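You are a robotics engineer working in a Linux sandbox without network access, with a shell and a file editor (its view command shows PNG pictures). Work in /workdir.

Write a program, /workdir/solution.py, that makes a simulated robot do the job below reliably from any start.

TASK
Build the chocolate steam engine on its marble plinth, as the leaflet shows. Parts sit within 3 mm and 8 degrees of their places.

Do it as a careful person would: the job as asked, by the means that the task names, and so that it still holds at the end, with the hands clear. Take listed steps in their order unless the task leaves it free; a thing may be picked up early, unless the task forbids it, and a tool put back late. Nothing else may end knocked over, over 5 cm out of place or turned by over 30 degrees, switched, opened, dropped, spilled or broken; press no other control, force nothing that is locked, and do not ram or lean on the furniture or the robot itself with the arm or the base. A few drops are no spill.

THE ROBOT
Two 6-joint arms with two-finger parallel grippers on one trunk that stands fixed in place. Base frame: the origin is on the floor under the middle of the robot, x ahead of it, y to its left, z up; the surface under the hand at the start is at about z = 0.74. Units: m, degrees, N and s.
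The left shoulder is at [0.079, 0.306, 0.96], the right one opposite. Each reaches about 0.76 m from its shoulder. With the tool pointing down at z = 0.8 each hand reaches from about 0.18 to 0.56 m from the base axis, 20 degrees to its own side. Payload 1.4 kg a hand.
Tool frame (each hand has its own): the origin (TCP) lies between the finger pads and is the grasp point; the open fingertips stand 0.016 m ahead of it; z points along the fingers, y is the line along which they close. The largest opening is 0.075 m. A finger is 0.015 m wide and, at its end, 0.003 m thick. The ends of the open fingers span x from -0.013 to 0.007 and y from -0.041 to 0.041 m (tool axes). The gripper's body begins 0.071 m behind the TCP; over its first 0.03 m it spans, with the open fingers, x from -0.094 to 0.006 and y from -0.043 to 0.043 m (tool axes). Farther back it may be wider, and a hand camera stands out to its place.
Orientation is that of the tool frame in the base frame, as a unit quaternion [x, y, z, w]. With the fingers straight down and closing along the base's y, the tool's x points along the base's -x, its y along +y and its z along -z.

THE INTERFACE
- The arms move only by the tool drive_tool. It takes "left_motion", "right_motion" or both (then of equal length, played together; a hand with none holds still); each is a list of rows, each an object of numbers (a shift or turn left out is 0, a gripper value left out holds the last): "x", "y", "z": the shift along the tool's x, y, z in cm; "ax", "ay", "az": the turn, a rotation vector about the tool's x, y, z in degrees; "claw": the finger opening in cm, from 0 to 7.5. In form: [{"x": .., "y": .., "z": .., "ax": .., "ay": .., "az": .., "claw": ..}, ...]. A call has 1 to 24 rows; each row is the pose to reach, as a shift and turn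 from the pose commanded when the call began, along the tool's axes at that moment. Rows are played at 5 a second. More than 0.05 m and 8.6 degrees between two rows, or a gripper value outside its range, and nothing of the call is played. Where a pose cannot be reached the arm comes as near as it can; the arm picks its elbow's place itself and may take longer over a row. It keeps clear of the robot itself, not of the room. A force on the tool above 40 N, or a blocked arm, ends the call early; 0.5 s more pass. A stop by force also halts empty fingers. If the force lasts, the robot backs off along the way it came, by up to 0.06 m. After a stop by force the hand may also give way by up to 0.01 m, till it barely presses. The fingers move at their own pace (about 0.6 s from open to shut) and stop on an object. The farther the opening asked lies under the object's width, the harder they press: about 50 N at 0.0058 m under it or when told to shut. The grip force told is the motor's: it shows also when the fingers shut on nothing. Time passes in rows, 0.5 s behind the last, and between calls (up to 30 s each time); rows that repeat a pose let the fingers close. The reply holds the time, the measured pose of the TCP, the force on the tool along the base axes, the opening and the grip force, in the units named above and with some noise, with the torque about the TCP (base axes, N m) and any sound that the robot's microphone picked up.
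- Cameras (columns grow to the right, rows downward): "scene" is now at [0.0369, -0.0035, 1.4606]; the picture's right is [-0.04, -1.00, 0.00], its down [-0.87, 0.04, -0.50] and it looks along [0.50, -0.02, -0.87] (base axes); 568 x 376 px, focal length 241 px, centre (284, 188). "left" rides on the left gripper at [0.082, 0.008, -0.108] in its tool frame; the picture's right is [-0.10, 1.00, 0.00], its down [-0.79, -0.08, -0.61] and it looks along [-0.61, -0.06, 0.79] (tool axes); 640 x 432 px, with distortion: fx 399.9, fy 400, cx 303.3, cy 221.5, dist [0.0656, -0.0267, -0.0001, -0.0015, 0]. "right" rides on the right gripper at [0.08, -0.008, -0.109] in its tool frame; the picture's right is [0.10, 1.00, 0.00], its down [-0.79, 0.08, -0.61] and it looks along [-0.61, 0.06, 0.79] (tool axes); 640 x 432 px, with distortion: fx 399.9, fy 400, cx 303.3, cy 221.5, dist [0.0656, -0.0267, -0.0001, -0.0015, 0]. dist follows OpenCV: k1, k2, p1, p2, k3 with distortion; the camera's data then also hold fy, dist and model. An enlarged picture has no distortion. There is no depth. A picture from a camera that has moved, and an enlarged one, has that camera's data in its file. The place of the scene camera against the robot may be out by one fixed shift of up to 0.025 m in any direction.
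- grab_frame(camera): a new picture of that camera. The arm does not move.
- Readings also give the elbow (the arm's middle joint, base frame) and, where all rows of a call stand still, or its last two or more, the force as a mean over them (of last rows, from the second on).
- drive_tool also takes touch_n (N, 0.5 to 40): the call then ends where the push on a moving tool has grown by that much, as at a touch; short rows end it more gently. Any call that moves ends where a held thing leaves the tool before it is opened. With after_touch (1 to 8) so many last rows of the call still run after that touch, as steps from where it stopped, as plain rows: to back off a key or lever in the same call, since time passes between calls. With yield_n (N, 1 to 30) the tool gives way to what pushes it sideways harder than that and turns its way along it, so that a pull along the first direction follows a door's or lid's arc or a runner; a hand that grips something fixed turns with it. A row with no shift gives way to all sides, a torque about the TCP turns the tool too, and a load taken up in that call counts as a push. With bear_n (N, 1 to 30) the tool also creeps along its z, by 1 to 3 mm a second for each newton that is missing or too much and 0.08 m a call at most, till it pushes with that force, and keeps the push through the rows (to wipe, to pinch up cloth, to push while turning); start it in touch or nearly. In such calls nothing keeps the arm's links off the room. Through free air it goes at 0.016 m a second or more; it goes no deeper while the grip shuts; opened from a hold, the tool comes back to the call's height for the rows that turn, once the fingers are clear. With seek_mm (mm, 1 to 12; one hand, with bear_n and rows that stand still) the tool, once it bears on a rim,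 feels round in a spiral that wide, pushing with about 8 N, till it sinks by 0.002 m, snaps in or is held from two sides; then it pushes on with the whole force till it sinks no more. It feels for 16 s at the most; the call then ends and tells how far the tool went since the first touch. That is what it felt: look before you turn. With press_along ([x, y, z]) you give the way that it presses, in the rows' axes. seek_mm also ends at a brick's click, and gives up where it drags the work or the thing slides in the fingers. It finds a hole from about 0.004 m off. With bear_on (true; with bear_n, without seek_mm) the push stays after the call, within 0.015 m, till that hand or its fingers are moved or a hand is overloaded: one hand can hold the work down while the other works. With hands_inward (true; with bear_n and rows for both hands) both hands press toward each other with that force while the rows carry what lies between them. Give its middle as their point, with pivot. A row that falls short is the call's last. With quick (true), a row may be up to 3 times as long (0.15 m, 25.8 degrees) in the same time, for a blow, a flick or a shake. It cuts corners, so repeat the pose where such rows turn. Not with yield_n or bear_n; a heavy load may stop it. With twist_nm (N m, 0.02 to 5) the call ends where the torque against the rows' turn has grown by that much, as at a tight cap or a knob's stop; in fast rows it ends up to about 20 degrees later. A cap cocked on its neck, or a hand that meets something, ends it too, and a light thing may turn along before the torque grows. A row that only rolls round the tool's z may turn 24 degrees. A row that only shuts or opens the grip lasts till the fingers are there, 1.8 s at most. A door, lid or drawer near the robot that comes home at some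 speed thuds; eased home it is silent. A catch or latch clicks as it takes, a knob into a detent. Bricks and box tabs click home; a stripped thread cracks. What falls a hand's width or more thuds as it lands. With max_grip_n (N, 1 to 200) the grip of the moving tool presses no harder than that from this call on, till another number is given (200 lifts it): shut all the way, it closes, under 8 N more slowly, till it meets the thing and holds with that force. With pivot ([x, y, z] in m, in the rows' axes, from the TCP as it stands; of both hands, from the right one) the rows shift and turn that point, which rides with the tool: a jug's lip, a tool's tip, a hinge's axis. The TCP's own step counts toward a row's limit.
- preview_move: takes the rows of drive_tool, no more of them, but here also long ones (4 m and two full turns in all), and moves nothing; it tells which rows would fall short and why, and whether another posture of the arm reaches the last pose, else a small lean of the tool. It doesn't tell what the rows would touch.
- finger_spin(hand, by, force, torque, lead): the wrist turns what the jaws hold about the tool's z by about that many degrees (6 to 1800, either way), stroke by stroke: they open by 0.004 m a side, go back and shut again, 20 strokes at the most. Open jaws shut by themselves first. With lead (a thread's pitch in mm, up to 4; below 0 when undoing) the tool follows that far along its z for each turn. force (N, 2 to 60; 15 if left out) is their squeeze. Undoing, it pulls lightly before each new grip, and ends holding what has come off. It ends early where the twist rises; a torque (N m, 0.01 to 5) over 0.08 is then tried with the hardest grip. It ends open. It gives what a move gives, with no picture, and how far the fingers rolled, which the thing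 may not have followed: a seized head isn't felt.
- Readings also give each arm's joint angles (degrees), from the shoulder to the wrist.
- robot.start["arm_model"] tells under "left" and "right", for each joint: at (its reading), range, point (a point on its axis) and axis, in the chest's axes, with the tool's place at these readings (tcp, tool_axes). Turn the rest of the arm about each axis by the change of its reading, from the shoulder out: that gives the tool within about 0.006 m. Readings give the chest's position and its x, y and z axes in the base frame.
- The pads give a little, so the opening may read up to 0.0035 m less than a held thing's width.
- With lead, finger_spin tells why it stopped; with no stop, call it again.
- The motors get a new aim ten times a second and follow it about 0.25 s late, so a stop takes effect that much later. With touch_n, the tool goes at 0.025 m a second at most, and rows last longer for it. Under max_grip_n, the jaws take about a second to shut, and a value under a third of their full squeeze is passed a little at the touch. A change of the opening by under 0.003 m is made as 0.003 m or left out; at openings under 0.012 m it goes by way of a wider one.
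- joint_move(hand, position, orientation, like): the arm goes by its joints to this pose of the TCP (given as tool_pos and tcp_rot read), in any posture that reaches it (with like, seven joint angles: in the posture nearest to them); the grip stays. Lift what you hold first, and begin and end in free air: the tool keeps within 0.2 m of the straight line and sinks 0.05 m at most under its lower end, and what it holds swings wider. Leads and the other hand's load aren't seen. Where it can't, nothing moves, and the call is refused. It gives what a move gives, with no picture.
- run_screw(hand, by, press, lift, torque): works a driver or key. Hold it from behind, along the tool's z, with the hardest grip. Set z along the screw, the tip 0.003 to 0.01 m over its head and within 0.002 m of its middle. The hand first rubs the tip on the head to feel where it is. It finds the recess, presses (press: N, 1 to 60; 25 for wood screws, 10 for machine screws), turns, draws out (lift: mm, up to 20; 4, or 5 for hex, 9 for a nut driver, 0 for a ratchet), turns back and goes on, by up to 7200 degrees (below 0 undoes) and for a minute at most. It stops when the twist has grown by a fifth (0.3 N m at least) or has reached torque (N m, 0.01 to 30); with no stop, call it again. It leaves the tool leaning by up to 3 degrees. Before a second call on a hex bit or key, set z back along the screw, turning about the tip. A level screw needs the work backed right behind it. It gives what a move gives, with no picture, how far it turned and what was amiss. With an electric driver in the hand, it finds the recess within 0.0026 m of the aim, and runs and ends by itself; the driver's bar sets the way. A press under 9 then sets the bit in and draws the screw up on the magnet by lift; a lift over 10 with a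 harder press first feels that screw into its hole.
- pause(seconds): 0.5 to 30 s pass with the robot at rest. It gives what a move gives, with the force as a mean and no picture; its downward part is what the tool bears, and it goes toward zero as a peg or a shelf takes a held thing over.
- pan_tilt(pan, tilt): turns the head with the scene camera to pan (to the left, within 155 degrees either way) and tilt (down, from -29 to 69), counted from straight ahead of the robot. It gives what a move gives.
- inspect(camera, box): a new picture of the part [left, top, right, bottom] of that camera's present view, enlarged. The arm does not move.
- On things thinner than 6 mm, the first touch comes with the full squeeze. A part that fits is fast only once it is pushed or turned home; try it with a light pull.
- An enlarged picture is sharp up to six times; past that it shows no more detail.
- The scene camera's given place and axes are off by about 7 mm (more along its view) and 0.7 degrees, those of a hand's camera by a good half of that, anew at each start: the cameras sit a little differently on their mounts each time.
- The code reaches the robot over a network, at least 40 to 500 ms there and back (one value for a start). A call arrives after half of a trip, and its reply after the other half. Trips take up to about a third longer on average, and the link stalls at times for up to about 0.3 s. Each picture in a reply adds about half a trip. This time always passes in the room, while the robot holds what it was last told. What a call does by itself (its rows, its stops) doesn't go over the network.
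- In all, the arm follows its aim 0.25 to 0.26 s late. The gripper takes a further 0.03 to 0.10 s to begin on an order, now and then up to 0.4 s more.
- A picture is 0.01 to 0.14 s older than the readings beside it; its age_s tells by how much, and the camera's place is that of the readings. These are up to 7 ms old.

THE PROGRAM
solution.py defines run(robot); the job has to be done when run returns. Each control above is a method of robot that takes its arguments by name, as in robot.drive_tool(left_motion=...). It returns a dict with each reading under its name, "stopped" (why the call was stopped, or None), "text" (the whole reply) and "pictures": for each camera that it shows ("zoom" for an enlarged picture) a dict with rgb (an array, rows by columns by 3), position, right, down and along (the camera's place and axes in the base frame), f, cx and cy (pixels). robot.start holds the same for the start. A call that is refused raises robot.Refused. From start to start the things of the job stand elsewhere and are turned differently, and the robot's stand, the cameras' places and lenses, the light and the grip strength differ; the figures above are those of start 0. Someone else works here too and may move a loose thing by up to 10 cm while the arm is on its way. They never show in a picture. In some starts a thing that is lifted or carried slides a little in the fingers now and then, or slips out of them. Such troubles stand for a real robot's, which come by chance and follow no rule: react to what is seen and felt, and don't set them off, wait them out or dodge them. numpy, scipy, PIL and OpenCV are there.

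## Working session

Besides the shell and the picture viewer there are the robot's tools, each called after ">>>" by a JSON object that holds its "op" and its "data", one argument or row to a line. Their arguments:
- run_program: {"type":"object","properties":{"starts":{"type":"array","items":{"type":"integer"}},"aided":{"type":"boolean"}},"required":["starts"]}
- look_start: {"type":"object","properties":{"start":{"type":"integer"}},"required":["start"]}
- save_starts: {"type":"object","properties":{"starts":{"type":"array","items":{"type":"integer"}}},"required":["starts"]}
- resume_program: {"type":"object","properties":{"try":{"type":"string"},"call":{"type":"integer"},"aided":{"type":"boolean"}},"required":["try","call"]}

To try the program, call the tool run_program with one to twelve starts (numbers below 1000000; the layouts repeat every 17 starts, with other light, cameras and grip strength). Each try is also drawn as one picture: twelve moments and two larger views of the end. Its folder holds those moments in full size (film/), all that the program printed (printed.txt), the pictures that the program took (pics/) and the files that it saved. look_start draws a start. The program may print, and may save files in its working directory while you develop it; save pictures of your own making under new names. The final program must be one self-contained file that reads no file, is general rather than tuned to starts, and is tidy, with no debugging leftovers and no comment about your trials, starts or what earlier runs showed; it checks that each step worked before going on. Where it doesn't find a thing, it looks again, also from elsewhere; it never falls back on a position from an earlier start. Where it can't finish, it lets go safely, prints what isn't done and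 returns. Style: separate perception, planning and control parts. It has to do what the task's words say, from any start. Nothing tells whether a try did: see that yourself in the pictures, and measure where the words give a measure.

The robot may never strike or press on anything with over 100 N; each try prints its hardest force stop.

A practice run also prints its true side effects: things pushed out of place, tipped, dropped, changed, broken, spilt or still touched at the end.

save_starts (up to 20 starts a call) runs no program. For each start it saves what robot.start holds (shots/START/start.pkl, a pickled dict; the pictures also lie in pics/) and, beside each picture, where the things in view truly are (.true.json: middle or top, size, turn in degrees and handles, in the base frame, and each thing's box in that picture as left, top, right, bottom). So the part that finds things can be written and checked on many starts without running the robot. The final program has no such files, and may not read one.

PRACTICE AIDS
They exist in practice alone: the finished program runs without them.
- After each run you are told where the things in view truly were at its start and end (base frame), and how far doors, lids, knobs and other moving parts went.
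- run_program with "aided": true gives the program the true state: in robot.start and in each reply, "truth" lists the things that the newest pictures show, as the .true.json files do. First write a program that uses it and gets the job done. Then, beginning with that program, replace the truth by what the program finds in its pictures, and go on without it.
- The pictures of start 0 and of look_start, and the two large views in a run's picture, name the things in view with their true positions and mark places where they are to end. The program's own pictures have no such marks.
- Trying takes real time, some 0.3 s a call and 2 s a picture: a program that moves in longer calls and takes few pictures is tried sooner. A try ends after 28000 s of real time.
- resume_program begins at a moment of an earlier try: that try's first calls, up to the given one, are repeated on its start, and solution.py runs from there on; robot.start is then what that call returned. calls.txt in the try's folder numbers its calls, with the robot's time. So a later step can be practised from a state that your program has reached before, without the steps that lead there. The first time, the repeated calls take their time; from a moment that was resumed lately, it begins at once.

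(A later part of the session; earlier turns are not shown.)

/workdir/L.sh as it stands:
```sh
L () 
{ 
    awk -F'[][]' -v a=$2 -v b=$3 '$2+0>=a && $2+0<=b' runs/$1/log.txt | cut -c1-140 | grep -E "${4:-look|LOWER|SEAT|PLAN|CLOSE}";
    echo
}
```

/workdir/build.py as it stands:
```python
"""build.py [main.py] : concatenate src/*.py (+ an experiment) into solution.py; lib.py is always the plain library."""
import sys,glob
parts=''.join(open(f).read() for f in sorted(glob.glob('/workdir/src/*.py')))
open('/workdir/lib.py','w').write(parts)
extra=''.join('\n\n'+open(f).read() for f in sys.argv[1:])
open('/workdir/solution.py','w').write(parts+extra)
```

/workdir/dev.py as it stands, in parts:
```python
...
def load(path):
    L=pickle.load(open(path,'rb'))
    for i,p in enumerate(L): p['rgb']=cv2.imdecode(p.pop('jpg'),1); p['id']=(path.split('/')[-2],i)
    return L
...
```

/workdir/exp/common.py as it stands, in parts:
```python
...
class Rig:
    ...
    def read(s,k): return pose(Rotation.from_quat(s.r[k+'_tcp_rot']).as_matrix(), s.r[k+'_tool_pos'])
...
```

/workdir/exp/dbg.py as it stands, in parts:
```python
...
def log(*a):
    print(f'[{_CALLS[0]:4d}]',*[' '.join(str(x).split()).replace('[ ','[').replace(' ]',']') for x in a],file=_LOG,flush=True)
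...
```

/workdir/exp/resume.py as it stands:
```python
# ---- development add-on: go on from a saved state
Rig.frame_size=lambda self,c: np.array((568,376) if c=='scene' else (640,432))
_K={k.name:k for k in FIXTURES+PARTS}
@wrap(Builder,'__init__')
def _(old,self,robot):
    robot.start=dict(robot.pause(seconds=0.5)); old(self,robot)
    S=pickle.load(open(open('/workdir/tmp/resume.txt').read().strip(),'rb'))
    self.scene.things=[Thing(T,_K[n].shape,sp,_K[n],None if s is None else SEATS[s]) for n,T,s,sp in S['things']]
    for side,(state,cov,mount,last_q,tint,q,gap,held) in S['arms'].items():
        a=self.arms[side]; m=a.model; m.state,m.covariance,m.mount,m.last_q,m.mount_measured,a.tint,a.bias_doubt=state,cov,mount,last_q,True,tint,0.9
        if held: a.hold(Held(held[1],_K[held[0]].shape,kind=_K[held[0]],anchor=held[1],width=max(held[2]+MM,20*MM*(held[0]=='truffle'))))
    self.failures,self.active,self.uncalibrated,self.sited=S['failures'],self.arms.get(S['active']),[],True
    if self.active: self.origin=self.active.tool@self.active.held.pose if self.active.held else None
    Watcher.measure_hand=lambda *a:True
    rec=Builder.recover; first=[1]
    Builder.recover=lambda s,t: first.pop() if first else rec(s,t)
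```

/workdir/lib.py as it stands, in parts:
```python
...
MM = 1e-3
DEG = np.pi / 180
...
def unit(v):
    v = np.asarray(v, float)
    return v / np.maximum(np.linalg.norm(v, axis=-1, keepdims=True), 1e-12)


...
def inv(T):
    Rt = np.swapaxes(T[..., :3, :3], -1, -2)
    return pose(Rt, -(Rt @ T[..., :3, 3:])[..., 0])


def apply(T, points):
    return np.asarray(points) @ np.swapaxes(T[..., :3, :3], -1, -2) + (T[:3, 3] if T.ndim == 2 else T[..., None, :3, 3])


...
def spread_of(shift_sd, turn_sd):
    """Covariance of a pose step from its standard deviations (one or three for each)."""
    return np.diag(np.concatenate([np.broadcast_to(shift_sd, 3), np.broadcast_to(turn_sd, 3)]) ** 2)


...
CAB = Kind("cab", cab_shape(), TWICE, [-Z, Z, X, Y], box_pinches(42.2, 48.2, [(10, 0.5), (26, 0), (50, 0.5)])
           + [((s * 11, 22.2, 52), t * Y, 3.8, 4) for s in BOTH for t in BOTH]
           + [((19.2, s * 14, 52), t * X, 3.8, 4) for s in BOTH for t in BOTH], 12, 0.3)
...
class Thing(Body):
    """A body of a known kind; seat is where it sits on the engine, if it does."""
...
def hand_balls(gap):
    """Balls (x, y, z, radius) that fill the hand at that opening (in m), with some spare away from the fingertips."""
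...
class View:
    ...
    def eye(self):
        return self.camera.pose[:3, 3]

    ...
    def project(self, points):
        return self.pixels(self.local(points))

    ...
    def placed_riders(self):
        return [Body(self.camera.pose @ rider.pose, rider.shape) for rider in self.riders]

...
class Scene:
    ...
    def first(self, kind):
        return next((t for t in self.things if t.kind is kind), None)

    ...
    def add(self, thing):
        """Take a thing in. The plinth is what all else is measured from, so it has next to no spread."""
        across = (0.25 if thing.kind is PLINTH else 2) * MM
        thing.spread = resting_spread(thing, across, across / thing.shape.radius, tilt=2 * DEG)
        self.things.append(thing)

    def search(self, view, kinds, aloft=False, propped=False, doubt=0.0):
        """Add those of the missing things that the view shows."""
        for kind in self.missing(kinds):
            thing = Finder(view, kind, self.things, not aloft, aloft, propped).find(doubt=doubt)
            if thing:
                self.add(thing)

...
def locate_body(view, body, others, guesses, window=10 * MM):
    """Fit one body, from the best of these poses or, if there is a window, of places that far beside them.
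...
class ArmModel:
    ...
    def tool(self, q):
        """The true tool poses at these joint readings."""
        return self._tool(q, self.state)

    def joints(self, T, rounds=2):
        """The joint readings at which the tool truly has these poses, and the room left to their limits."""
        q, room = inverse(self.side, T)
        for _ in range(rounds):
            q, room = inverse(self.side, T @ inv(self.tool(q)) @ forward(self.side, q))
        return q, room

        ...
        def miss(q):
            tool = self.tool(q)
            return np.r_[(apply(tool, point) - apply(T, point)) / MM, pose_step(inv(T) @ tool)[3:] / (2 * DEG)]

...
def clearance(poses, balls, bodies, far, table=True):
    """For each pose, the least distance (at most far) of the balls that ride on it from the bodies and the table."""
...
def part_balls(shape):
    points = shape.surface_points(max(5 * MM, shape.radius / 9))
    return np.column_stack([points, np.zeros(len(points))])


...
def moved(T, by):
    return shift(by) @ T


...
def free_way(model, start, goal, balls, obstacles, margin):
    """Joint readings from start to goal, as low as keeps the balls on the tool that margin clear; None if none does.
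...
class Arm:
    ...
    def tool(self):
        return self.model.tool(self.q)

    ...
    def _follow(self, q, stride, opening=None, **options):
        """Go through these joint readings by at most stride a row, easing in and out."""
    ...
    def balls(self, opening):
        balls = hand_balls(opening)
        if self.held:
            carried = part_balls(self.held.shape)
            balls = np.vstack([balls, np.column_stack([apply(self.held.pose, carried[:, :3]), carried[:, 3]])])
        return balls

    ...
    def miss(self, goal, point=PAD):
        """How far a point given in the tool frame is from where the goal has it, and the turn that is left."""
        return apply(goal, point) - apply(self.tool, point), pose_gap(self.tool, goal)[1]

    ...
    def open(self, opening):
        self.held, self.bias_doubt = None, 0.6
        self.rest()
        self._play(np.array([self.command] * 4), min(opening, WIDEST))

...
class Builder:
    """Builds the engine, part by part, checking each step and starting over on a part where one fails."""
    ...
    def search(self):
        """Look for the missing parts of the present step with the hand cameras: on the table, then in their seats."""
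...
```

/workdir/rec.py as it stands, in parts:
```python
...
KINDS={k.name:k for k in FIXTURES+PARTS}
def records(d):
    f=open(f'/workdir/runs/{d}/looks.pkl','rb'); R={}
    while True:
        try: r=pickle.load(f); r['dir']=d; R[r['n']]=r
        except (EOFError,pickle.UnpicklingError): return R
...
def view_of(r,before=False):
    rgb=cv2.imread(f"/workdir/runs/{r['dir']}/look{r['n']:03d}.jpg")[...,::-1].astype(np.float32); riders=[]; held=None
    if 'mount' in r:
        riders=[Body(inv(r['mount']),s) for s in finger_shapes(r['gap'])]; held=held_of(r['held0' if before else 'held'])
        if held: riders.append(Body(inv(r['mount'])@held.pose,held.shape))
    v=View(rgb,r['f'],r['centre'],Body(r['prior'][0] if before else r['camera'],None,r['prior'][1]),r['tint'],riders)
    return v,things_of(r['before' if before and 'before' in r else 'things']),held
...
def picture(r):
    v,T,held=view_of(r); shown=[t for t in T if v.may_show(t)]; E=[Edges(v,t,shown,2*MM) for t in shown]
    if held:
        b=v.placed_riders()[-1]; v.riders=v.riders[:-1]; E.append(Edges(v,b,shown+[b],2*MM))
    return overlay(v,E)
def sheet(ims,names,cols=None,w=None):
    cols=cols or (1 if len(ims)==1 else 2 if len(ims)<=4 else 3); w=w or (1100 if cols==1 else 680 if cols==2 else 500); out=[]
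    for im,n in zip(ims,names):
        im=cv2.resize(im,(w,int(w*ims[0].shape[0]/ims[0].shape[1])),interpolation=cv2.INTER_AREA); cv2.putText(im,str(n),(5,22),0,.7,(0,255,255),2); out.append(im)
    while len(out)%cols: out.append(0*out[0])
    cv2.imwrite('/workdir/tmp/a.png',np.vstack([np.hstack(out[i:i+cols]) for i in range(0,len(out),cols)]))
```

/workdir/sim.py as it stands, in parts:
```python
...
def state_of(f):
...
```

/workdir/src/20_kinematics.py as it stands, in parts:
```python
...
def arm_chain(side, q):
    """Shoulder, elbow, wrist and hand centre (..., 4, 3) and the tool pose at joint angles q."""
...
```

```bash
cd /workdir && cat src/20_kinematics.py | sed -n 6,50p; cat > tmp/t.py <<'E'
import sys; sys.path.insert(0,'/workdir')
from sim import *
for f,goal,op in (('state0901.pkl',[17,68,53,11,-15,29],.058),('state0926.pkl',[-17,36,80,40,-46,69],None)):
    S=pickle.load(open('runs/042_start57/'+f,'rb')); sc,models=state_of('runs/042_start57/'+f); m=models[0]
    q,gap,held=S['arms']['left'][5:8]; balls=hand_balls(max(gap,op or 0))
    if held:
        c=part_balls(KINDS[held[0]].shape); balls=np.vstack([balls,np.column_stack([apply(held[1],c[:,:3]),c[:,3]])])
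    way=free_way(m,q,np.array(goal)*DEG,balls,sc.obstacles,18*MM); T=m.tool(way); cab=[sc.first(CAB)]
    pts,_=arm_chain('left',way)
    print(f,len(way))
    for i in range(0,len(way),max(len(way)//14,1)):
        link=np.linspace(pts[i,1],pts[i,2],12); link2=np.linspace(pts[i,2],pts[i,3],6)
        d=clearance(np.eye(4)[None],np.column_stack([np.vstack([link,link2]),np.zeros(18)]),cab,.2,False)[0]
        print((way[i]/DEG).round().astype(int),(T[i,:3,3]*1e3).round(),'hand',round(clearance(T[i:i+1],balls,cab,.1,False)[0]*1e3),'axis',round(d*1e3))
E
python3 -c "exec(open('tmp/t.py').read())"
```

```text
SIDES = ("left", "right")
ARM_BASE = {"left": np.array([0.06, 0.3, 0.96]), "right": np.array([0.06, -0.3, 0.96])}
SHOULDER_OUT, UPPER_ARM, FOREARM, WRIST_LINK = 0.02, 0.264, np.array([0.245, 0, 0.06]), 0.074
WRIST_TO_TCP = np.array([0.044, 0, 0.1663])
TOOL_AT_ZERO = np.array([[0, 0, 1], [0, 1, 0], [-1, 0, 0]], float)
# base yaw, shoulder, elbow, wrist pitch, wrist yaw, roll
JOINT_LOW = np.array([-140, -88, -90, -88, -88, -118]) * DEG
JOINT_HIGH = np.array([140, 118, 175, 88, 88, 118]) * DEG


def nearer_side(point):
    return min(SIDES, key=lambda side: np.linalg.norm(point - ARM_BASE[side]))


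def within_limits(q, margin):
    """The nearest joint angles that keep this margin from the limits, and a wider one from a straight elbow."""
    return np.clip(q, np.where(np.arange(6) == 2, 15 * DEG + 3 * margin, JOINT_LOW + margin), JOINT_HIGH - margin)


def arm_chain(side, q):
    """Shoulder, elbow, wrist and hand centre (..., 4, 3) and the tool pose at joint angles q."""
    q = np.asarray(q, float)
    shape = q.shape[:-1]
    q = q.reshape(-1, 6)
    base = rot(q[:, :1] * Z)
    upper = base @ rot(q[:, 1:2] * Y)
    fore = upper @ rot((q[:, 2:3] - np.pi / 2) * Y)
    link = fore @ rot(q[:, 3:4] * Y)
    tool = link @ rot(q[:, 4:5] * Z) @ rot(q[:, 5:6] * X) @ TOOL_AT_ZERO
    steps = [ARM_BASE[side] + base @ X * SHOULDER_OUT, upper @ Z * UPPER_ARM, fore @ FOREARM, link @ X * WRIST_LINK]
    points = np.cumsum(np.stack(steps, 1), 1)
    return points.reshape(shape + (4, 3)), pose(tool, points[:, 3] + tool @ WRIST_TO_TCP).reshape(shape + (4, 4))


def forward(side, q):
    return arm_chain(side, q)[1]


def inverse(side, T):
    """Joint angles (elbow up) for tool poses, and the room left to the nearest limit (negative: out of reach).

    Each millimetre left to the arm's full stretch counts as a degree of room.
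    """
    shape = T.shape[:-2]
state0901.pkl 52
[-11  23 128 -19 -37 100] [521. 142. 882.] hand 56 axis 200
[ -9  25 124 -17 -36  96] [542. 157. 879.] hand 70 axis 200
[ -8  28 119 -16 -35  92] [562. 172. 875.] hand 71 axis 200
[ -6  31 115 -14 -33  88] [580. 189. 871.] hand 71 axis 200
[ -4  33 110 -12 -32  84] [597. 206. 867.] hand 79 axis 200
[ -3  36 106 -10 -31  79] [613. 224. 863.] hand 91 axis 200
[ -1  39 102  -9 -29  75] [628. 243. 858.] hand 100 axis 200
[  1  41  97  -7 -28  71] [642. 262. 854.] hand 100 axis 200
[  2  44  93  -5 -27  67] [654. 282. 849.] hand 100 axis 200
[  4  47  88  -3 -26  63] [665. 303. 844.] hand 100 axis 200
[  6  49  84  -1 -24  58] [674. 323. 839.] hand 100 axis 200
[  7  52  79   0 -23  54] [683. 344. 834.] hand 100 axis 200
[  9  55  75   2 -22  50] [690. 365. 829.] hand 100 axis 200
[ 10  57  71   4 -20  46] [695. 387. 824.] hand 100 axis 200
[ 12  60  66   6 -19  42] [700. 408. 819.] hand 100 axis 200
[ 14  63  62   7 -18  37] [703. 429. 813.] hand 100 axis 200
[ 15  65  57   9 -16  33] [705. 450. 808.] hand 100 axis 200
[ 17  68  53  11 -15  29] [705. 472. 803.] hand 100 axis 200
state0926.pkl 47
[15 83 22 28 -8 24] [730. 470. 803.] hand 100 axis 200
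[15 81 23 32 -8 24] [720. 467. 812.] hand 100 axis 200
[15 78 24 36 -8 24] [709. 464. 822.] hand 100 axis 200
[ 13  75  27  37 -10  27] [707. 439. 830.] hand 100 axis 200
[ 11  72  31  37 -13  30] [705. 403. 838.] hand 100 axis 200
[  8  69  36  38 -16  34] [702. 367. 845.] hand 100 axis 200
[  6  66  40  38 -19  37] [695. 331. 853.] hand 100 axis 200
[  3  62  45  38 -22  41] [685. 296. 860.] hand 100 axis 200
[  1  59  49  38 -25  44] [673. 262. 868.] hand 100 axis 200
[ -2  56  53  39 -28  48] [658. 228. 875.] hand 100 axis 200
[ -4  52  58  39 -31  51] [640. 196. 883.] hand 100 axis 200
[ -7  49  62  39 -34  55] [620. 166. 890.] hand 84 axis 200
[ -9  46  67  39 -37  58] [597. 137. 897.] hand 47 axis 200
[-12  43  71  40 -40  62] [572. 110. 904.] hand 22 axis 200
[-14  39  76  40 -43  65] [546.  85. 911.] hand 22 axis 200
[-17  36  80  40 -46  69] [517.  62. 918.] hand 29 axis 200
```

```bash
cd /workdir && grep identified runs/042_start57/log.txt | awk '{print $3,$4,$5,$6,$7,$8}' | tr '\n' ';' | cut -c1-700; echo /workdir/runs/042_start57/state0926.pkl > tmp/resume.txt && cat > exp/e_knock.py <<'E'
def run(robot):
    b=Builder(robot); arm=b.arms['left']; m=arm.model
    def cab():
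        r=robot.grab_frame(camera='scene'); t=r['truth']; t=t['things'] if isinstance(t,dict) else t
        return [(np.round(np.array(x['centre'])*1e3),x['tilt']) for x in t if 'chocolate cab' in x['name'] or 'roof' in x['name']]
    print('before',cab()); q0=arm.q; goal=np.array([-17,36,80,40,-46,69])*DEG
    way=free_way(m,q0,goal,arm.balls(arm.gap),b.scene.obstacles,18*MM); T=m.tool(way); s=np.clip(np.linspace(0,3,len(way)),0,1)[:,None]
    def lifted(h): return m.joints(moved(T,s*h*MM*Z))[0]
    for h in (30,15,8,0,-7,-14):
        arm.bias[:]=0; arm._follow(lifted(h),30*MM); c=cab(); print(h,'miss',(arm.miss(m.tool(lifted(h)[-1]))[0]*1e3).round(1),'roof believed',(apply(arm.tool,arm.held.centre)*1e3).round(),c,flush=True)
        if not c or c[0][1]>5: break
        arm.bias[:]=0; arm._follow(np.vstack([arm.q,lifted(40)[::-1]]),30*MM)
E
python3 build.py exp/dbg.py exp/resume.py exp/e_knock.py
```

```text
identified wheelset [-0.4 -0.9 0.6] 0.7;identified wheelset [-0. -0.7 -0.3] 0.2;identified wheelset [-0.4 2.3 0.4] 0.5;identified footplate [0.4 2.9 0.1] 0.7;identified boiler [0.3 -0.4 -2.] 0.7;identified bunker [-1.2 0.2 0.6] 5.1;identified bunker [1.7 0.8 -0.5] 1.3;identified bunker [-0.4 -0.3 0.7] 1.9;identified cab [0.2 -0.2 -0.] 0.3;identified lamp [0.1 -1.4 -0.1] 0.4;identified funnel [-0.2 1.8 -0.3] 0.2;identified steam dome [66.6 2.9 0.1];identified sand dome [1.3 0.9 3.7];identified truffle [1.8 -0.6 -0.2] 0.9;identified truffle [-0.8 -0.9 -0.3] 1.2;identified truffle [-0.7 1. -0.] 1.7;identified truffle [2. 0.1 -0.3] 1.5;identified truffle [-1.1 -1.4 -0.3] 1.5;identified truffle [
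```

>>> {"op": "resume_program", "data": {
  "try": "042_start57",
  "call": 926,
  "aided": true
}}

```text
start 57: the program ran to its end; ended at 1241 s after 24 calls; force stops 0; side effects: loco roof is still touched; picture: runs/043_start57/film.png
truly, at the start (base frame, m): marble track plinth middle [0.472, 0.061, 0.774], turned -6.0 degrees; chocolate wheelset middle [0.294, 0.486, 0.757], turned -156.0 degrees; chocolate wheelset middle [0.483, 0.19, 0.76], turned -170.0 degrees; chocolate wheelset middle [0.355, 0.205, 0.757], turned 105.0 degrees; chocolate footplate middle [0.53, 0.349, 0.755], turned -90.0 degrees; chocolate boiler middle [0.388, 0.337, 0.772], turned 110.0 degrees; chocolate funnel middle [0.623, -0.223, 0.764], turned -159.0 degrees; steam dome middle [0.427, -0.407, 0.751], turned 54.0 degrees; sand dome middle [0.448, -0.354, 0.749], turned -169.0 degrees; chocolate lamp middle [0.415, -0.209, 0.756], turned 80.0 degrees; chocolate cab middle [0.549, -0.047, 0.773], turned -76.0 degrees; cab roof middle [0.717, 0.47, 0.749], turned -118.0 degrees; coal bunker middle [0.491, -0.258, 0.758], turned -164.0 degrees; coal truffle middle [0.521, -0.125, 0.758], turned -60.0 degrees; coal truffle middle [0.535, -0.376, 0.752], turned -14.0 degrees; parts board middle [0.53, 0.345, 0.745], turned -90.0 degrees
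truly, at the end (base frame, m): marble track plinth middle [0.472, 0.061, 0.774], turned -6.0 degrees; chocolate wheelset middle [0.464, 0.062, 0.782], turned 174.0 degrees; chocolate wheelset middle [0.416, 0.066, 0.782], turned 174.0 degrees; chocolate wheelset middle [0.528, 0.056, 0.782], turned 174.0 degrees; chocolate footplate middle [0.467, 0.062, 0.81], turned -6.0 degrees; chocolate boiler middle [0.437, 0.065, 0.838], turned -6.0 degrees; chocolate funnel middle [0.404, 0.068, 0.876], turned 108.0 degrees; sand dome middle [0.463, 0.062, 0.866], turned -21.0 degrees; chocolate lamp middle [0.379, 0.071, 0.82], turned -39.0 degrees; chocolate cab middle [0.522, -0.046, 0.766], turned 102.0 degrees; cab roof middle [0.507, 0.06, 0.885], turned 171.0 degrees; coal bunker middle [0.549, 0.054, 0.822], turned -6.0 degrees; parts board middle [0.539, -0.193, 0.743], turned -85.0 degrees; parts board middle [0.53, 0.345, 0.745], turned -90.0 degrees; leaflet middle [0.819, 0.152, 0.873], turned -94.0 degrees
before [(array([510.,  58., 838.]), 0), (array([715., 474., 788.]), 0)]
30 miss [ 3.8 -0.6  3.2] roof believed [516.  55. 931.] [(array([510.,  58., 838.]), 0), (array([506.,  60., 928.]), 3)]
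15 miss [ 5.9 -1.   6.8] roof believed [514.  56. 912.] [(array([510.,  58., 838.]), 0), (array([503.,  60., 909.]), 3)]
8 miss [ 1.8 -0.1  0.4] roof believed [518.  55. 912.] [(array([510.,  58., 838.]), 0), (array([508.,  60., 909.]), 3)]
0 miss [0.9 0.1 0.8] roof believed [519.  55. 903.] [(array([510.,  58., 838.]), 0), (array([509.,  59., 900.]), 3)]
-7 miss [ 2.  -0.3  1.6] roof believed [518.  55. 896.] [(array([510.,  58., 838.]), 0), (array([507.,  59., 892.]), 4)]
-14 miss [ 2.1 -0.9  1.2] roof believed [518.  56. 889.] [(array([523., -47., 766.]), 81), (array([507.,  60., 885.]), 4)]
```

```bash
cd /workdir && for d in runs/02[0-9]_* runs/030_* runs/042_*; do [ -f $d/log.txt ] && grep -H "slipped out" $d/log.txt | cut -d/ -f2- | sed 's/\/log.txt//; s/TROUBLE the//; s/has slipped.*//' ; done | tr '\n' ';'; echo; ls -d runs/02[0-9]_* runs/030_* runs/042_* | wc -l; for d in runs/02[6-9]_* runs/030_* runs/042_*; do grep -h TROUBLE $d/log.txt | cut -c16-70 | sed -E 's/(wheelset|footplate|boiler|bunker|cab|lamp|funnel|steam dome|sand dome|roof|left|right)/X/' | sort -u; done | sort | uniq -c | sort -rn | head -20; . ./L.sh; L 042_start38 943 1070 "." | cut -c1-140 | grep -vE "^\[ *(9[6-9][4-9]|9[789].|10[01].)\]" | head -60
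```

```text
021_start4:[ 362]  footplate ;024_start39:[ 833]  roof ;024_start8:[ 809]  roof ;028_start46:[ 262]  boiler ;029_start19:[ 243]  boiler ;029_start19:[ 330]  bunker ;029_start49:[ 209]  footplate ;029_start73:[ 275]  boiler ;030_start32:[ 691]  sand dome ;042_start73:[ 234]  footplate ;
57
      6 the X has slipped out of the fingers
      6 the X doesn't sit in its place
      4 there is no way to take the truffle to its place
      4 there is no way to take the X to its place
      4 the X arm doesn't get where it should
      3 the truffle is nowhere to be seen
      3 the truffle is not where it was
      3 the truffle doesn't sit in its place
      3 the X is not where it was
      2 the engine is not where it was
      2 something is in the way of the X
      1 the truffle doesn't go into its place
      1 the plinth is nowhere to be seen
      1 the fingers have not closed squarely on the truffle
      1 the fingers have not closed squarely on the X
      1 the X has moved
      1 the X doesn't go into its place
      1 the X arm was stopped: stopped in row 6 (left hand):
      1 the X arm was stopped: stopped in row 5 (left hand):
[ 943] look162 d=0.8mm 0.2deg sup 0.83  held 0.84/86 [-2.3 -0.2 1.4 -0. -0.1 -0.]
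[ 943] PLAN truffle in hand -> l cost 3.3/0 w20 seat11 (649,138,854) 30v yaw-71 0s
[ 947] travel l q=[-5 67 31 65 -27 -115] miss [2.5 -0.7 3.4] 0.6
[ 950] look163 d=0.6mm 0.2deg sup 0.86  held 0.92/85 [-0. 0. 0.1 -0.1 0. -0.]
[ 950] NARROW [2. 0. 0.] 27 9
[ 951] line miss [0. -0.1 -0.4] 0.1 F=[-6. 1. -1.]
[ 954] look164 d=1.9mm 0.2deg sup 0.86  held 0.88/85 [-0. 0. 0. -0. -0. -0.]
[ 957] settle False n=3 to [0.5 -0.2 2.3] 0.2
[ 960] look165 d=3.2mm 0.1deg sup 0.85  held 0.90/85 [0.1 -0. -0. 0. 0. -0.]
[ 961] STOP stopped in row 5 (left hand): the force on the tool changed by as much as was asked; the commanded pose now lies on the row's li
[ 961] TROUBLE the left arm was stopped: stopped in row 5 (left hand): the force on the tool changed by as much as was asked; the commanded 
[ 962] STOP stopped in row 6 (left hand): the force on the tool passed its limit at 40 N (the readings are from after the stop); the command
[ 962] TROUBLE the left arm was stopped: stopped in row 6 (left hand): the force on the tool passed its limit at 40 N (the readings are from
[1020] line miss [0.3 -0.2 0.9] 0.3 F=[0. 0. -1.]
[1023] look176 d=0.1mm 0.0deg sup 0.00 NO FIT held 0.84/84 [-1.8 -0.2 2.1 0.1 -0.4 0.1]
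[1023] PLAN truffle in hand -> l cost 3.4/0 w20 seat11 (649,140,862) 31v yaw-71 0s
[1024] travel l q=[-4 66 32 66 -27 -116] miss [2.4 0.2 -2.2] 0.5
[1027] look177 d=3.6mm 0.8deg sup 0.87  held 0.88/83 [-0.1 0. 0. -0.1 -0. -0.]
[1028] line miss [-0.7 -1.6 -1.1] 0.3 F=[5. 0. 0.]
[1033] settle False n=5 to [-0.5 -0.5 -5.] 0.4
[1036] look178 d=1.9mm 0.1deg sup 0.84  held 0.30/102 [-0. -0. -0. 0. 0. 0.]
[1037] line miss [0.9 -0.6 0.5] 0.4 F=[3. 0. 1.]
[1040] settle True n=3 to [0.3 -0.2 1.2] 0.3
[1043] look179 d=0.5mm 0.1deg sup 0.78  held 0.69/83 [0. 0.1 -0.1 -0. 0. -0.]
[1044] line miss [0.1 -0.2 0.3] 0.1 F=[2. 0. 0.]
[1047] look180 d=0.5mm 0.1deg sup 0.78  held 0.00/0 [0. -0. -0. 0. 0. 0.]
[1047] LOWERED True [-0.1 -0.5 -0.5] 0.2
[1047] HELD TRUE truffle [-0.3 -0.3 11.1] t3 believed [-0.2 -0.5 5.5]
[1049] OPEN 31.0 gap 30.8 moved [-3.1 1.5 3.9]
[1051] line miss [-0.7 -0.7 -5.7] 0.6 F=[1. 0. 0.]
[1054] look181 d=1.1mm 0.2deg sup 0.88  
[1054] verdict truffle 0.1 (0.26, 76) False False
[1057] travel l q=[-26 47 57 49 19 70] miss [0.7 -0.2 1.7] 0.3
[1060] look182 d=1.4mm 0.5deg sup 0.89  
[1060] verdict truffle 0.1 (0.25, 77) False False
[1062] travel l q=[-13 36 77 34 -1 -71] miss [0.6 -0.2 1.6] 0.3
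[1065] look183 d=1.7mm 0.4deg sup 0.95  
[1065] verdict truffle 0.1 (0.38, 46) False False
[1067] travel l q=[-20 25 128 -37 4 104] miss [-0.1 -0.8 0.4] 0.3
[1070] look184 d=2.0mm 0.5deg sup 0.88  
[1070] verdict truffle -0.5 (0.88, 65) [3.3 -1.5 3.4] 11
[1070] SEATED False truffle [3.3 -1.5 3.4] 11.4
[1070] LEFT TRUE truffle [1.4 -6.1 1.] t64 believed [3.3 -1.5 3.4]
[1070] TROUBLE the truffle doesn't sit in its place
grep: runs/026_start37/log.txt: No such file or directory
grep: runs/027_start37/log.txt: No such file or directory
```

```bash
cd /workdir && cat > tmp/t.py <<'E'
import re,glob,numpy as np,collections
D=collections.defaultdict(list)
for f in sorted(glob.glob('runs/042_*/log.txt')):
    last=None;tilt=None
    for l in open(f):
        m=re.search(r'held ([\d.]+)/(\d+) \[(.*?)\]',l)
        if 'CLOSE' in l: first=None; cl=l.split('CLOSE')[1].strip()
        elif m and first is None: first=m[3]
        if 'in hand ->' in l: tilt=l.split(') ')[-1].split()[0:2]
        m=re.search(r'\[ *(\d+)\] (HELD|LEFT) TRUE (.*?) \[(.*?)\] t(\d+) believed \[(.*?)\]',l)
        if m:
            a,b=[np.array(m[i].split(),float) for i in (4,6)]
            if np.abs(a-b).max()<8: D[m[2],m[3]].append(a-b)
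            if m[2]=='HELD' and m[3]=='truffle' and np.abs(a-b).max()<8: print(f[9:16],m[1],(a-b).round(1),'t'+m[5],tilt,'first',first[:16],cl)
for k,v in sorted(D.items()):
    v=np.array(v); print(k,len(v),'mean',v.mean(0).round(1),'sd',v.std(0).round(1))
E
python3 -c "exec(open('tmp/t.py').read())"
```

```text
start24 911 [0.4 0.2 3.1] t2 ['32v', 'yaw-92'] first -1.4 -0.3 1.9 -0 gap 18.1 F 3.7 moved [-0. -0.4 -0.2]
start24 1043 [-1.5  0.4  0.4] t1 ['29v', 'yaw179'] first -0.1 -0. 0.9 0.1 gap 17.9 F 5.1 moved [-0.1 -0.1 -0.]
start31 820 [-0.3  0.3  3.4] t4 ['14v', 'yaw43'] first -1. -0.3 1.1 -0. gap 17.8 F 4.3 moved [0.3 -0.5 -0.2]
start31 882 [ 0.3 -0.8  0.5] t1 ['29v', 'yaw-136'] first 0.2 -0.1 0.8 -0. gap 18.5 F 1.8 moved [1.5 0. 0.1]
start35 688 [-0.8 -0.5  0. ] t1 ['0v', 'yaw-151'] first -0.1 -0.1 0.8 0. gap 18.4 F 2.8 moved [0.2 -1. 0.6]
start35 782 [ 0.  -0.3 -1.6] t1 ['1v', 'yaw-151'] first -0.2 -0.1 0.1 0. gap 18.9 F 1.2 moved [1.8 0.1 -1.3]
start38 1047 [-0.1  0.2  5.6] t3 ['31v', 'yaw-71'] first -1.8 -0.2 2.1 0. gap 18.0 F 4.1 moved [1.9 0.1 -3.2]
start38 1262 [1.4 6.7 3.8] t44 ['40v', 'yaw139'] first 0.2 0.1 0.2 0.5  gap 18.4 F 2.3 moved [-1.8 1. -2.7]
start38 1584 [1.  0.5 4.1] t11 ['43v', 'yaw-73'] first -1.2 -0.2 -0.4 - gap 17.6 F 3.9 moved [-2.9 0.3 -3.5]
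start38 1598 [1.5 0.5 4.7] t8 ['43v', 'yaw-73'] first -1.2 -0.2 -0.4 - gap 17.6 F 3.9 moved [-2.9 0.3 -3.5]
start38 1613 [0.5 0.6 4.7] t6 ['43v', 'yaw-73'] first -1.2 -0.2 -0.4 - gap 17.6 F 3.9 moved [-2.9 0.3 -3.5]
start38 1631 [1.1 0.4 5.4] t7 ['43v', 'yaw-73'] first -1.2 -0.2 -0.4 - gap 17.6 F 3.9 moved [-2.9 0.3 -3.5]
start38 1647 [1.  1.5 5.6] t8 ['43v', 'yaw-73'] first -1.2 -0.2 -0.4 - gap 17.6 F 3.9 moved [-2.9 0.3 -3.5]
start38 1665 [1.2 1.2 5.7] t8 ['43v', 'yaw-73'] first -1.2 -0.2 -0.4 - gap 17.6 F 3.9 moved [-2.9 0.3 -3.5]
start38 1746 [1.1 0.1 2.7] t9 ['42v', 'yaw-72'] first -1.2 -0.2 -0.4 - gap 17.6 F 3.9 moved [-2.9 0.3 -3.5]
start38 1757 [ 0.3 -0.3  3.4] t9 ['42v', 'yaw-72'] first -1.2 -0.2 -0.4 - gap 17.6 F 3.9 moved [-2.9 0.3 -3.5]
start38 1770 [0.1 0.  3.3] t8 ['42v', 'yaw-72'] first -1.2 -0.2 -0.4 - gap 17.6 F 3.9 moved [-2.9 0.3 -3.5]
start38 1783 [0.4 0.  3.8] t10 ['42v', 'yaw-72'] first -1.2 -0.2 -0.4 - gap 17.6 F 3.9 moved [-2.9 0.3 -3.5]
start38 1798 [0.1 0.4 3.9] t10 ['42v', 'yaw-72'] first -1.2 -0.2 -0.4 - gap 17.6 F 3.9 moved [-2.9 0.3 -3.5]
start38 1817 [0.6 0.2 4.8] t10 ['42v', 'yaw-72'] first -1.2 -0.2 -0.4 - gap 17.6 F 3.9 moved [-2.9 0.3 -3.5]
start57 783 [-0.5 -0.7 -0.8] t2 ['29v', 'yaw174'] first 0. -0.1 0.7 0.2  gap 18.4 F 2.9 moved [0.3 -0.8 0.4]
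start57 882 [ 0.6 -0.6  0. ] t3 ['29v', 'yaw174'] first -0.3 -0. 0.3 0.  gap 18.0 F 4.1 moved [0.5 0.7 0.2]
start60 738 [-0.7  0.1  1.8] t0 ['30v', 'yaw-102'] first -1.1 -0.3 0. -0. gap 19.1 F 1.0 moved [-1. -1.5 1.]
start60 845 [0.3 0.  0.4] t1 ['1v', 'yaw140'] first -0.2 0.1 0.9 0.5 gap 18.0 F 5.0 moved [0.3 -0. -0.2]
start61 869 [ 0.2 -0.5  0.1] t3 ['3v', 'yaw103'] first -0.3 0.4 0.7 2.1 gap 16.8 F 4.9 moved [-0.5 -0.1 0.9]
start61 912 [ 0.6  0.  -2. ] t1 ['15v', 'yaw103'] first -0.5 -0.1 0.8 -0 gap 18.4 F 3.1 moved [-0.1 -0.3 -0.1]
start61 925 [ 1.3  0.4 -2.1] t0 ['15v', 'yaw103'] first -0.5 -0.1 0.8 -0 gap 18.4 F 3.1 moved [-0.1 -0.3 -0.1]
('HELD', 'boiler') 7 mean [ 0.1 -0.4  0. ] sd [0.5 0.5 0.5]
('HELD', 'bunker') 7 mean [0.1 0.6 0. ] sd [0.5 0.9 0.5]
('HELD', 'cab') 7 mean [-0.   0.2  0. ] sd [0.3 0.5 0.3]
('HELD', 'footplate') 7 mean [-0.3  0.3  0.2] sd [0.4 0.4 0.5]
('HELD', 'funnel') 7 mean [-0.  -0.3  1. ] sd [0.3 0.6 0.5]
('HELD', 'lamp') 9 mean [ 0.6 -0.4  2.3] sd [0.8 0.8 2.2]
('HELD', 'roof') 6 mean [-0.1 -0.5 -1.3] sd [0.3 1.4 0.9]
('HELD', 'sand dome') 7 mean [-0.5 -0.   0.6] sd [0.3 0.9 0.5]
('HELD', 'steam dome') 7 mean [0.  0.2 0.3] sd [0.6 0.5 0.3]
('HELD', 'truffle') 27 mean [0.4 0.4 2.4] sd [0.7 1.3 2.5]
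('HELD', 'wheelset') 24 mean [ 0.4 -0.2  0.1] sd [0.6 0.6 0.4]
('LEFT', 'boiler') 7 mean [ 0.4 -0.2 -0.5] sd [0.5 0.6 0.2]
('LEFT', 'bunker') 9 mean [0.1 0.5 0.3] sd [0.5 0.8 0.3]
('LEFT', 'cab') 7 mean [-0.1  0.2  0.1] sd [0.4 0.4 0.2]
('LEFT', 'footplate') 7 mean [-0.3  0.   0.3] sd [0.4 0.4 0.1]
('LEFT', 'funnel') 7 mean [-0.1 -0.3  0. ] sd [0.4 0.3 0. ]
('LEFT', 'lamp') 15 mean [ 0.6 -0.3 -0.5] sd [0.8 0.8 0.6]
('LEFT', 'roof') 5 mean [-0.1  0.4 -0.4] sd [0.4 0.3 0. ]
('LEFT', 'sand dome') 7 mean [-0.2 -0.1 -0.1] sd [0.4 0.6 0.1]
('LEFT', 'steam dome') 7 mean [-0.   0.2  0.4] sd [0.4 0.7 0.1]
('LEFT', 'truffle') 33 mean [-0.4 -0.4 -0.2] sd [0.8 1.  1. ]
('LEFT', 'wheelset') 27 mean [ 0.2 -0.   0.4] sd [0.5 0.6 0.1]
```

```bash
cd /workdir; cat rec.py; cat > tmp/t.py <<'E'
import sys; sys.path.insert(0,'/workdir')
from rec import *
f=open('runs/042_start38/looks.pkl','rb')
while True:
    try: r=pickle.load(f)
    except EOFError: break
    if r['n'] in (163,164,165,166,177,178,179,180): print(r['n'],(r['q']/DEG).round(1),(r['camera']@inv(r['mount']))[:3,3].round(4))
E
python3 -c "exec(open('tmp/t.py').read())"; grep -n "TRUFFLE\b\|^LAMP\|_DOME =" -A3 src/40_catalogue.py | cut -c1-170 | head -50
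```

```text
"""Recorded looks of a run, as views again."""
import sys; sys.path.insert(0,'/workdir')
from lib import *
import pickle,glob,time
np.set_printoptions(precision=2,suppress=True,linewidth=200)
U=np.r_[[1e3]*3,[1/DEG]*3]
KINDS={k.name:k for k in FIXTURES+PARTS}
def records(d):
    f=open(f'/workdir/runs/{d}/looks.pkl','rb'); R={}
    while True:
        try: r=pickle.load(f); r['dir']=d; R[r['n']]=r
        except (EOFError,pickle.UnpicklingError): return R
def things_of(L): return [Thing(T,KINDS[n].shape,sp,KINDS[n],None if s is None else SEATS[s]) for n,T,s,sp in L]
def held_of(h): return h and Thing(h[1],KINDS[h[0]].shape,kind=KINDS[h[0]])
def view_of(r,before=False):
    rgb=cv2.imread(f"/workdir/runs/{r['dir']}/look{r['n']:03d}.jpg")[...,::-1].astype(np.float32); riders=[]; held=None
    if 'mount' in r:
        riders=[Body(inv(r['mount']),s) for s in finger_shapes(r['gap'])]; held=held_of(r['held0' if before else 'held'])
        if held: riders.append(Body(inv(r['mount'])@held.pose,held.shape))
    v=View(rgb,r['f'],r['centre'],Body(r['prior'][0] if before else r['camera'],None,r['prior'][1]),r['tint'],riders)
    return v,things_of(r['before' if before and 'before' in r else 'things']),held
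def overlay(view,edges):
    im=(255*(np.clip(view.smooth,0,255)/255.)**.7).astype(np.uint8)
    for e in edges:
        if not len(e.points): continue
        loc,miss,w=e.match(.5*MM)
        for u,k in zip(view.pixels(loc),w): cv2.circle(im,tuple(int(round(c*8)) for c in u),11,(0,255,0) if k>.2 else (255,0,255),-1,cv2.LINE_AA,3)
    return im[...,::-1].copy()
def picture(r):
    v,T,held=view_of(r); shown=[t for t in T if v.may_show(t)]; E=[Edges(v,t,shown,2*MM) for t in shown]
    if held:
        b=v.placed_riders()[-1]; v.riders=v.riders[:-1]; E.append(Edges(v,b,shown+[b],2*MM))
    return overlay(v,E)
def sheet(ims,names,cols=None,w=None):
    cols=cols or (1 if len(ims)==1 else 2 if len(ims)<=4 else 3); w=w or (1100 if cols==1 else 680 if cols==2 else 500); out=[]
    for im,n in zip(ims,names):
        im=cv2.resize(im,(w,int(w*ims[0].shape[0]/ims[0].shape[1])),interpolation=cv2.INTER_AREA); cv2.putText(im,str(n),(5,22),0,.7,(0,255,255),2); out.append(im)
    while len(out)%cols: out.append(0*out[0])
    cv2.imwrite('/workdir/tmp/a.png',np.vstack([np.hstack(out[i:i+cols]) for i in range(0,len(out),cols)]))
163 [  -4.4   66.7   32.5   65.1  -26.9 -115. ] [0.65 0.14 0.88]
164 [  -4.4   69.    28.7   65.9  -26.8 -114.3] [0.65 0.14 0.88]
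165 [  -4.4   70.9   25.8   67.3  -26.9 -114.5] [0.65 0.14 0.88]
166 [ 15.8  41.9 105.   60.7   1.2   1.8] [0.29 0.36 0.8 ]
177 [  -4.4   65.9   30.3   66.8  -26.9 -115.9] [0.65 0.14 0.9 ]
178 [  -4.1   66.9   34.5   62.   -27.2 -115. ] [0.65 0.14 0.88]
179 [  -4.    65.9   37.8   60.1  -27.1 -115.4] [0.65 0.14 0.87]
180 [  -4.    65.5   40.6   57.5  -27.2 -115.4] [0.65 0.14 0.86]
190:STEAM_DOME = round_kind("steam dome", [[(0, 11.5), (12.75, 11.5), (18.1, 9.5), (20.65, 6.3), (22, 1.8)]], GOLD,
191-                        [-Z, X], [(8, 23, 0), (11, 23, 1)], (110, 141, 165))
192:SAND_DOME = round_kind("sand dome", [[(0, 9), (13.1, 9), (17, 5.1)]], CREAM, [-Z, Z, X],
193-                       [(8, 18, 0), (11, 18, 1)], (135,))
194:LAMP = round_kind("lamp", [[(0, 8), (15.8, 8), (21, 4.05)]], YELLOW, [-Z, Z, X], [(10, 16, 0), (13.5, 16, 0.7)], (127,))
195:TRUFFLE = round_kind("truffle", [[(0, 8.3), (2, 9.9), (15.5, 9.9), (21, 7.6), (22.7, 5.5), (24, 2.4)]], DARK, [-Z, X],
196-                     [(12, 20, 0), (16, 20, 0.3)], (113, 141, 180), 1)
197-
198-
--
226:         [Seat(TRUFFLE, BUNKER, (0, 12.3 * s, 13), 11, (3, 6, 9, 12, 15), (3, 1.2, 0.3), steep=0.8) for s in BOTH],
227-         [Seat(ROOF, CAB, (0, 0, 50.2), 6)]]
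228-SEATS = [seat for step in STEPS for seat in step]
229-FIXTURES = [PLINTH, LEAFLET, BOARD, BOARD]
```

```bash
cd /workdir && cat > tmp/t.py <<'E'
import sys,os,collections; sys.path.insert(0,'/workdir')
from rec import *
D=collections.defaultdict(list)
for d in sorted(os.path.basename(x) for x in glob.glob('runs/042_*')+glob.glob('runs/030_*')):
    R=records(d); prev=None
    for n,r in R.items():
        h=r.get('held0')
        if h and not prev and h[0] in ('truffle','lamp','sand dome','steam dome','funnel'):
            v,T,held=view_of(r); v.riders=v.riders[:-1]; tool=r['camera']@inv(r['mount']); P=tool@h[1]; k=KINDS[h[0]]
            s=unit(apply(P,k.shape.centre)-v.eye); sp=spread_of(1*MM,2*DEG); sl=P[:3,:3].T@s; sp[:3,:3]+=np.outer(sl,sl)*(10*MM)**2
            t=Thing(P,k.shape,sp,k); sh,c=locate_body(v,t,T,[P],0); 
            if sh>.75 and c>40: D[h[0]].append(((t.centre-apply(P,k.shape.centre))@s*1e3))
        prev=h
for k,v in D.items(): print(k,np.round(v,1),'mean %.1f sd %.1f'%(np.mean(v),np.std(v)))
E
python3 -c "exec(open('tmp/t.py').read())"; sed -n 1,75p src/52_fitting.py
```

```text
lamp [-1.5  3.2  2.7  9.7  3.7  4.8 14.9 14.5  1.7  0.2  3.4  3.5 12.9  0.   0.2  8.4  2.3  1.6 15.5 11.9 -0.2  1. ] mean 5.2 sd 5.4
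funnel [-0.1  0.1 -0.1 -0.4 -0.1 -0.2 -0.7  2.8  0.5 -2.1  0.8  3.1  0.1 -1.7 -0.5 -0.3] mean 0.1 sd 1.3
steam dome [-0.2 -0.5 -1.8 -1.6  0.2  0.2  0.1  0.4  0.2  1.1 -0.3  0.4  1.1 -1.1  0.   0.6  0.7] mean -0.0 sd 0.8
sand dome [ 0.3  1.1 -0.4  0.4  2.6  1.4 -0.9  0.4  1.5 -0.4 -0.6  0.9 -0.1  0. ] mean 0.5 sd 0.9
truffle [ 1.8 -4.5  7.9  3.3  6.8  0.6  1.9  6.4  0.4  1.6  4.2  2.9  0.6  2.1  3.1  1.7  0.8  0.8  8.3  1.   4.1 -0.1  3.3  3.8  1.9  1.4  1.6  4.3  4.6  1.   0.3  2.4  3.7  2.1  3.1  1.1  3.1  1.9  0.2
  1.6  3.5  2.9] mean 2.5 sd 2.2


# ======================================================================================
# Perception: fitting poses to the edges in a picture
# ======================================================================================

SIZE_DOUBT, FEW_EDGES = 0.2 * MM, 25


class Edges:
    """Points on the edges of one body that a view should show, with the picture's edges found near them.

    swell holds the shares by which the body looks larger than its model along its three axes.
    """

    def __init__(self, view, body, bodies, reach, swell=0.0, most=300):
        self.view, self.body, self.swell = view, body, swell
        self._sample(bodies + view.placed_riders(), most)
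        if len(self.points):
            self._search(int(min(reach * np.median(self.per_metre), 40)) + 3)

    def _sample(self, bodies, most):
        view, shape = self.view, self.body.shape
        to_camera = inv(view.camera.pose) @ self.body.pose
        eye = inv(to_camera)[:3, 3]
        facing = np.einsum("ekj,ej->ek", shape.edge_normals, eye - shape.edge_ends[:, 0]) > 0
        ends = apply(to_camera, shape.edge_ends)
        ends = ends[((facing[:, 0] != facing[:, 1]) | (facing[:, 0] & shape.edge_sharp)) & (ends[..., 2].min(1) > 0.02)]
        run = np.diff(view.pixels(ends), axis=1)[:, 0]
        length = np.linalg.norm(run, axis=1)
        total = np.cumsum(length)
        marks = np.arange(1.5, length.sum(), 3.0)
        which = np.searchsorted(total, marks)
        share = np.stack([total[which] - marks, length[which] - total[which] + marks], 1) / ends[which, :, 2]
        local = np.einsum("ek,ekj->ej", share / share.sum(1, keepdims=True), ends[which])
        keep = np.flatnonzero(view.holds(view.pixels(local), 6))
        keep = keep[::len(keep) // (3 * most) + 1]
        depth = np.linalg.norm(local, axis=1)
        keep = keep[view.cast(view.pixels(local[keep]), bodies).nearness * (depth[keep] - 0.3 * MM) < 1]
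        pixels, normals = view.pixels(local[keep]), unit(run[which[keep]]) @ np.array([[0, 1], [-1, 0]])
        beside = np.maximum(1.5, 0.4 * MM * view.f / local[keep, 2:])
        one, other = [view.cast(pixels + s * beside * normals, bodies) for s in BOTH]
        own = bodies.index(self.body)
        covered = [(h.owner != own) & (h.nearness * (depth[keep] - 3 * MM) > 1) for h in (one, other)]
        differs = (one.material != other.material) | (np.sum(one.normal * other.normal, 1) < 0.76)
        good = differs & ((one.owner == own) | (other.owner == own)) & ~covered[0] & ~covered[1]
        keep = keep[good]
        self.points, self.pixels, self.normals = apply(inv(to_camera), local[keep]), pixels[good], normals[good]
        self.materials = np.stack([one.material[good], other.material[good]], 1)
        self.clear = self.materials[:, 0] != self.materials[:, 1]
        self.per_metre = view.f / local[keep, 2]

    def _search(self, reach):
        across = np.arange(-reach - 3, reach + 4)
        line = self.pixels[:, None] + across[:, None] * self.normals[:, None]
        tangent = self.normals[:, None, ::-1] * (1, -1)
        profile = sum(self.view.colours(line + s * tangent) for s in (-1.2, 0, 1.2)) / 3
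        slope = np.linalg.norm(profile[:, 2:] - profile[:, :-2], axis=-1)
        before, here, after = slope[:, 1:-3], slope[:, 2:-2], slope[:, 3:-1]
        peak = (here > before) & (here >= after) & (here > 3) & self.view.holds(line[:, 3:-3], 4)
        self.offsets = across[3:-3] + 0.5 * (before - after) / np.minimum(before - 2 * here + after, -1e-6) * peak
        self.strength = peak * here ** 2 / (here ** 2 + 10 ** 2) * self._plausible(profile)

    def _plausible(self, profile):
        """How well the colours on both sides of each place on the profiles suit the materials expected there."""
        like = np.take_along_axis(self.view.likeness(profile), self.materials[:, None], -1)
        before, after = like[:, :-6], like[:, 6:]
        change = np.maximum(before[..., 0] - after[..., 0], after[..., 1] - before[..., 1])
        crease = 0.4 * np.minimum(before[..., 0], after[..., 0])
        return 0.1 + 0.9 * np.where(self.clear[:, None], np.clip(2 * change, 0, 1), crease)

    def match(self, width):
        """Camera-frame points, their distance in pixels to the best edge within about width (m), and its weight."""
        points = self.points + self.swell * (self.points - self.body.shape.centre)
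        local = apply(inv(self.view.camera.pose) @ self.body.pose, points)
```

```bash
cd /workdir && cat > tmp/t.py <<'E'
import sys,os,collections; sys.path.insert(0,'/workdir')
from rec import *
ims=[];names=[]
for d in sorted(os.path.basename(x) for x in glob.glob('runs/042_*')):
    R=records(d); prev=None; got=set()
    for n,r in R.items():
        h=r.get('held0')
        if h and not prev and h[0] in ('truffle','lamp') and h[0] not in got and d[-2:] in ('24','31','38','60'):
            got.add(h[0]); r=dict(r,held=h); v,T,held=view_of(r); b=v.placed_riders()[-1]; c=v.project(b.centre).astype(int); w=int(22*MM*v.f/.135)
            im=picture(r)[c[1]-w:c[1]+w,c[0]-w:c[0]+w]; ims.append(im); names.append(d[-2:]+':'+str(n))
        prev=h
sheet(ims,names,4,340)
E
python3 -c "exec(open('tmp/t.py').read())"; sed -n 75,150p src/52_fitting.py | grep -n -i "swell\|SIZE"
```

```text
8:        """Weighted residuals, and their derivatives by a step of the camera, one of the body, and its swell."""
48:        self.swells = np.zeros((len(measured), 3))
49:        self.firmness = np.ravel([(body.shape.high - body.shape.centre) / SIZE_DOUBT for body in measured]) ** 2
53:            self.edges = {b: Edges(view, b, bodies, reach, swell) for b, swell in zip(measured, self.swells)}
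61:        g = np.r_[np.zeros(poses), self.firmness * self.swells.ravel()]
69:                swell = slice(poses + 3 * k, poses + 3 * k + 3)
70:                slots = self.slots.get(edges.view.camera), self.slots.get(edges.body), swell
```

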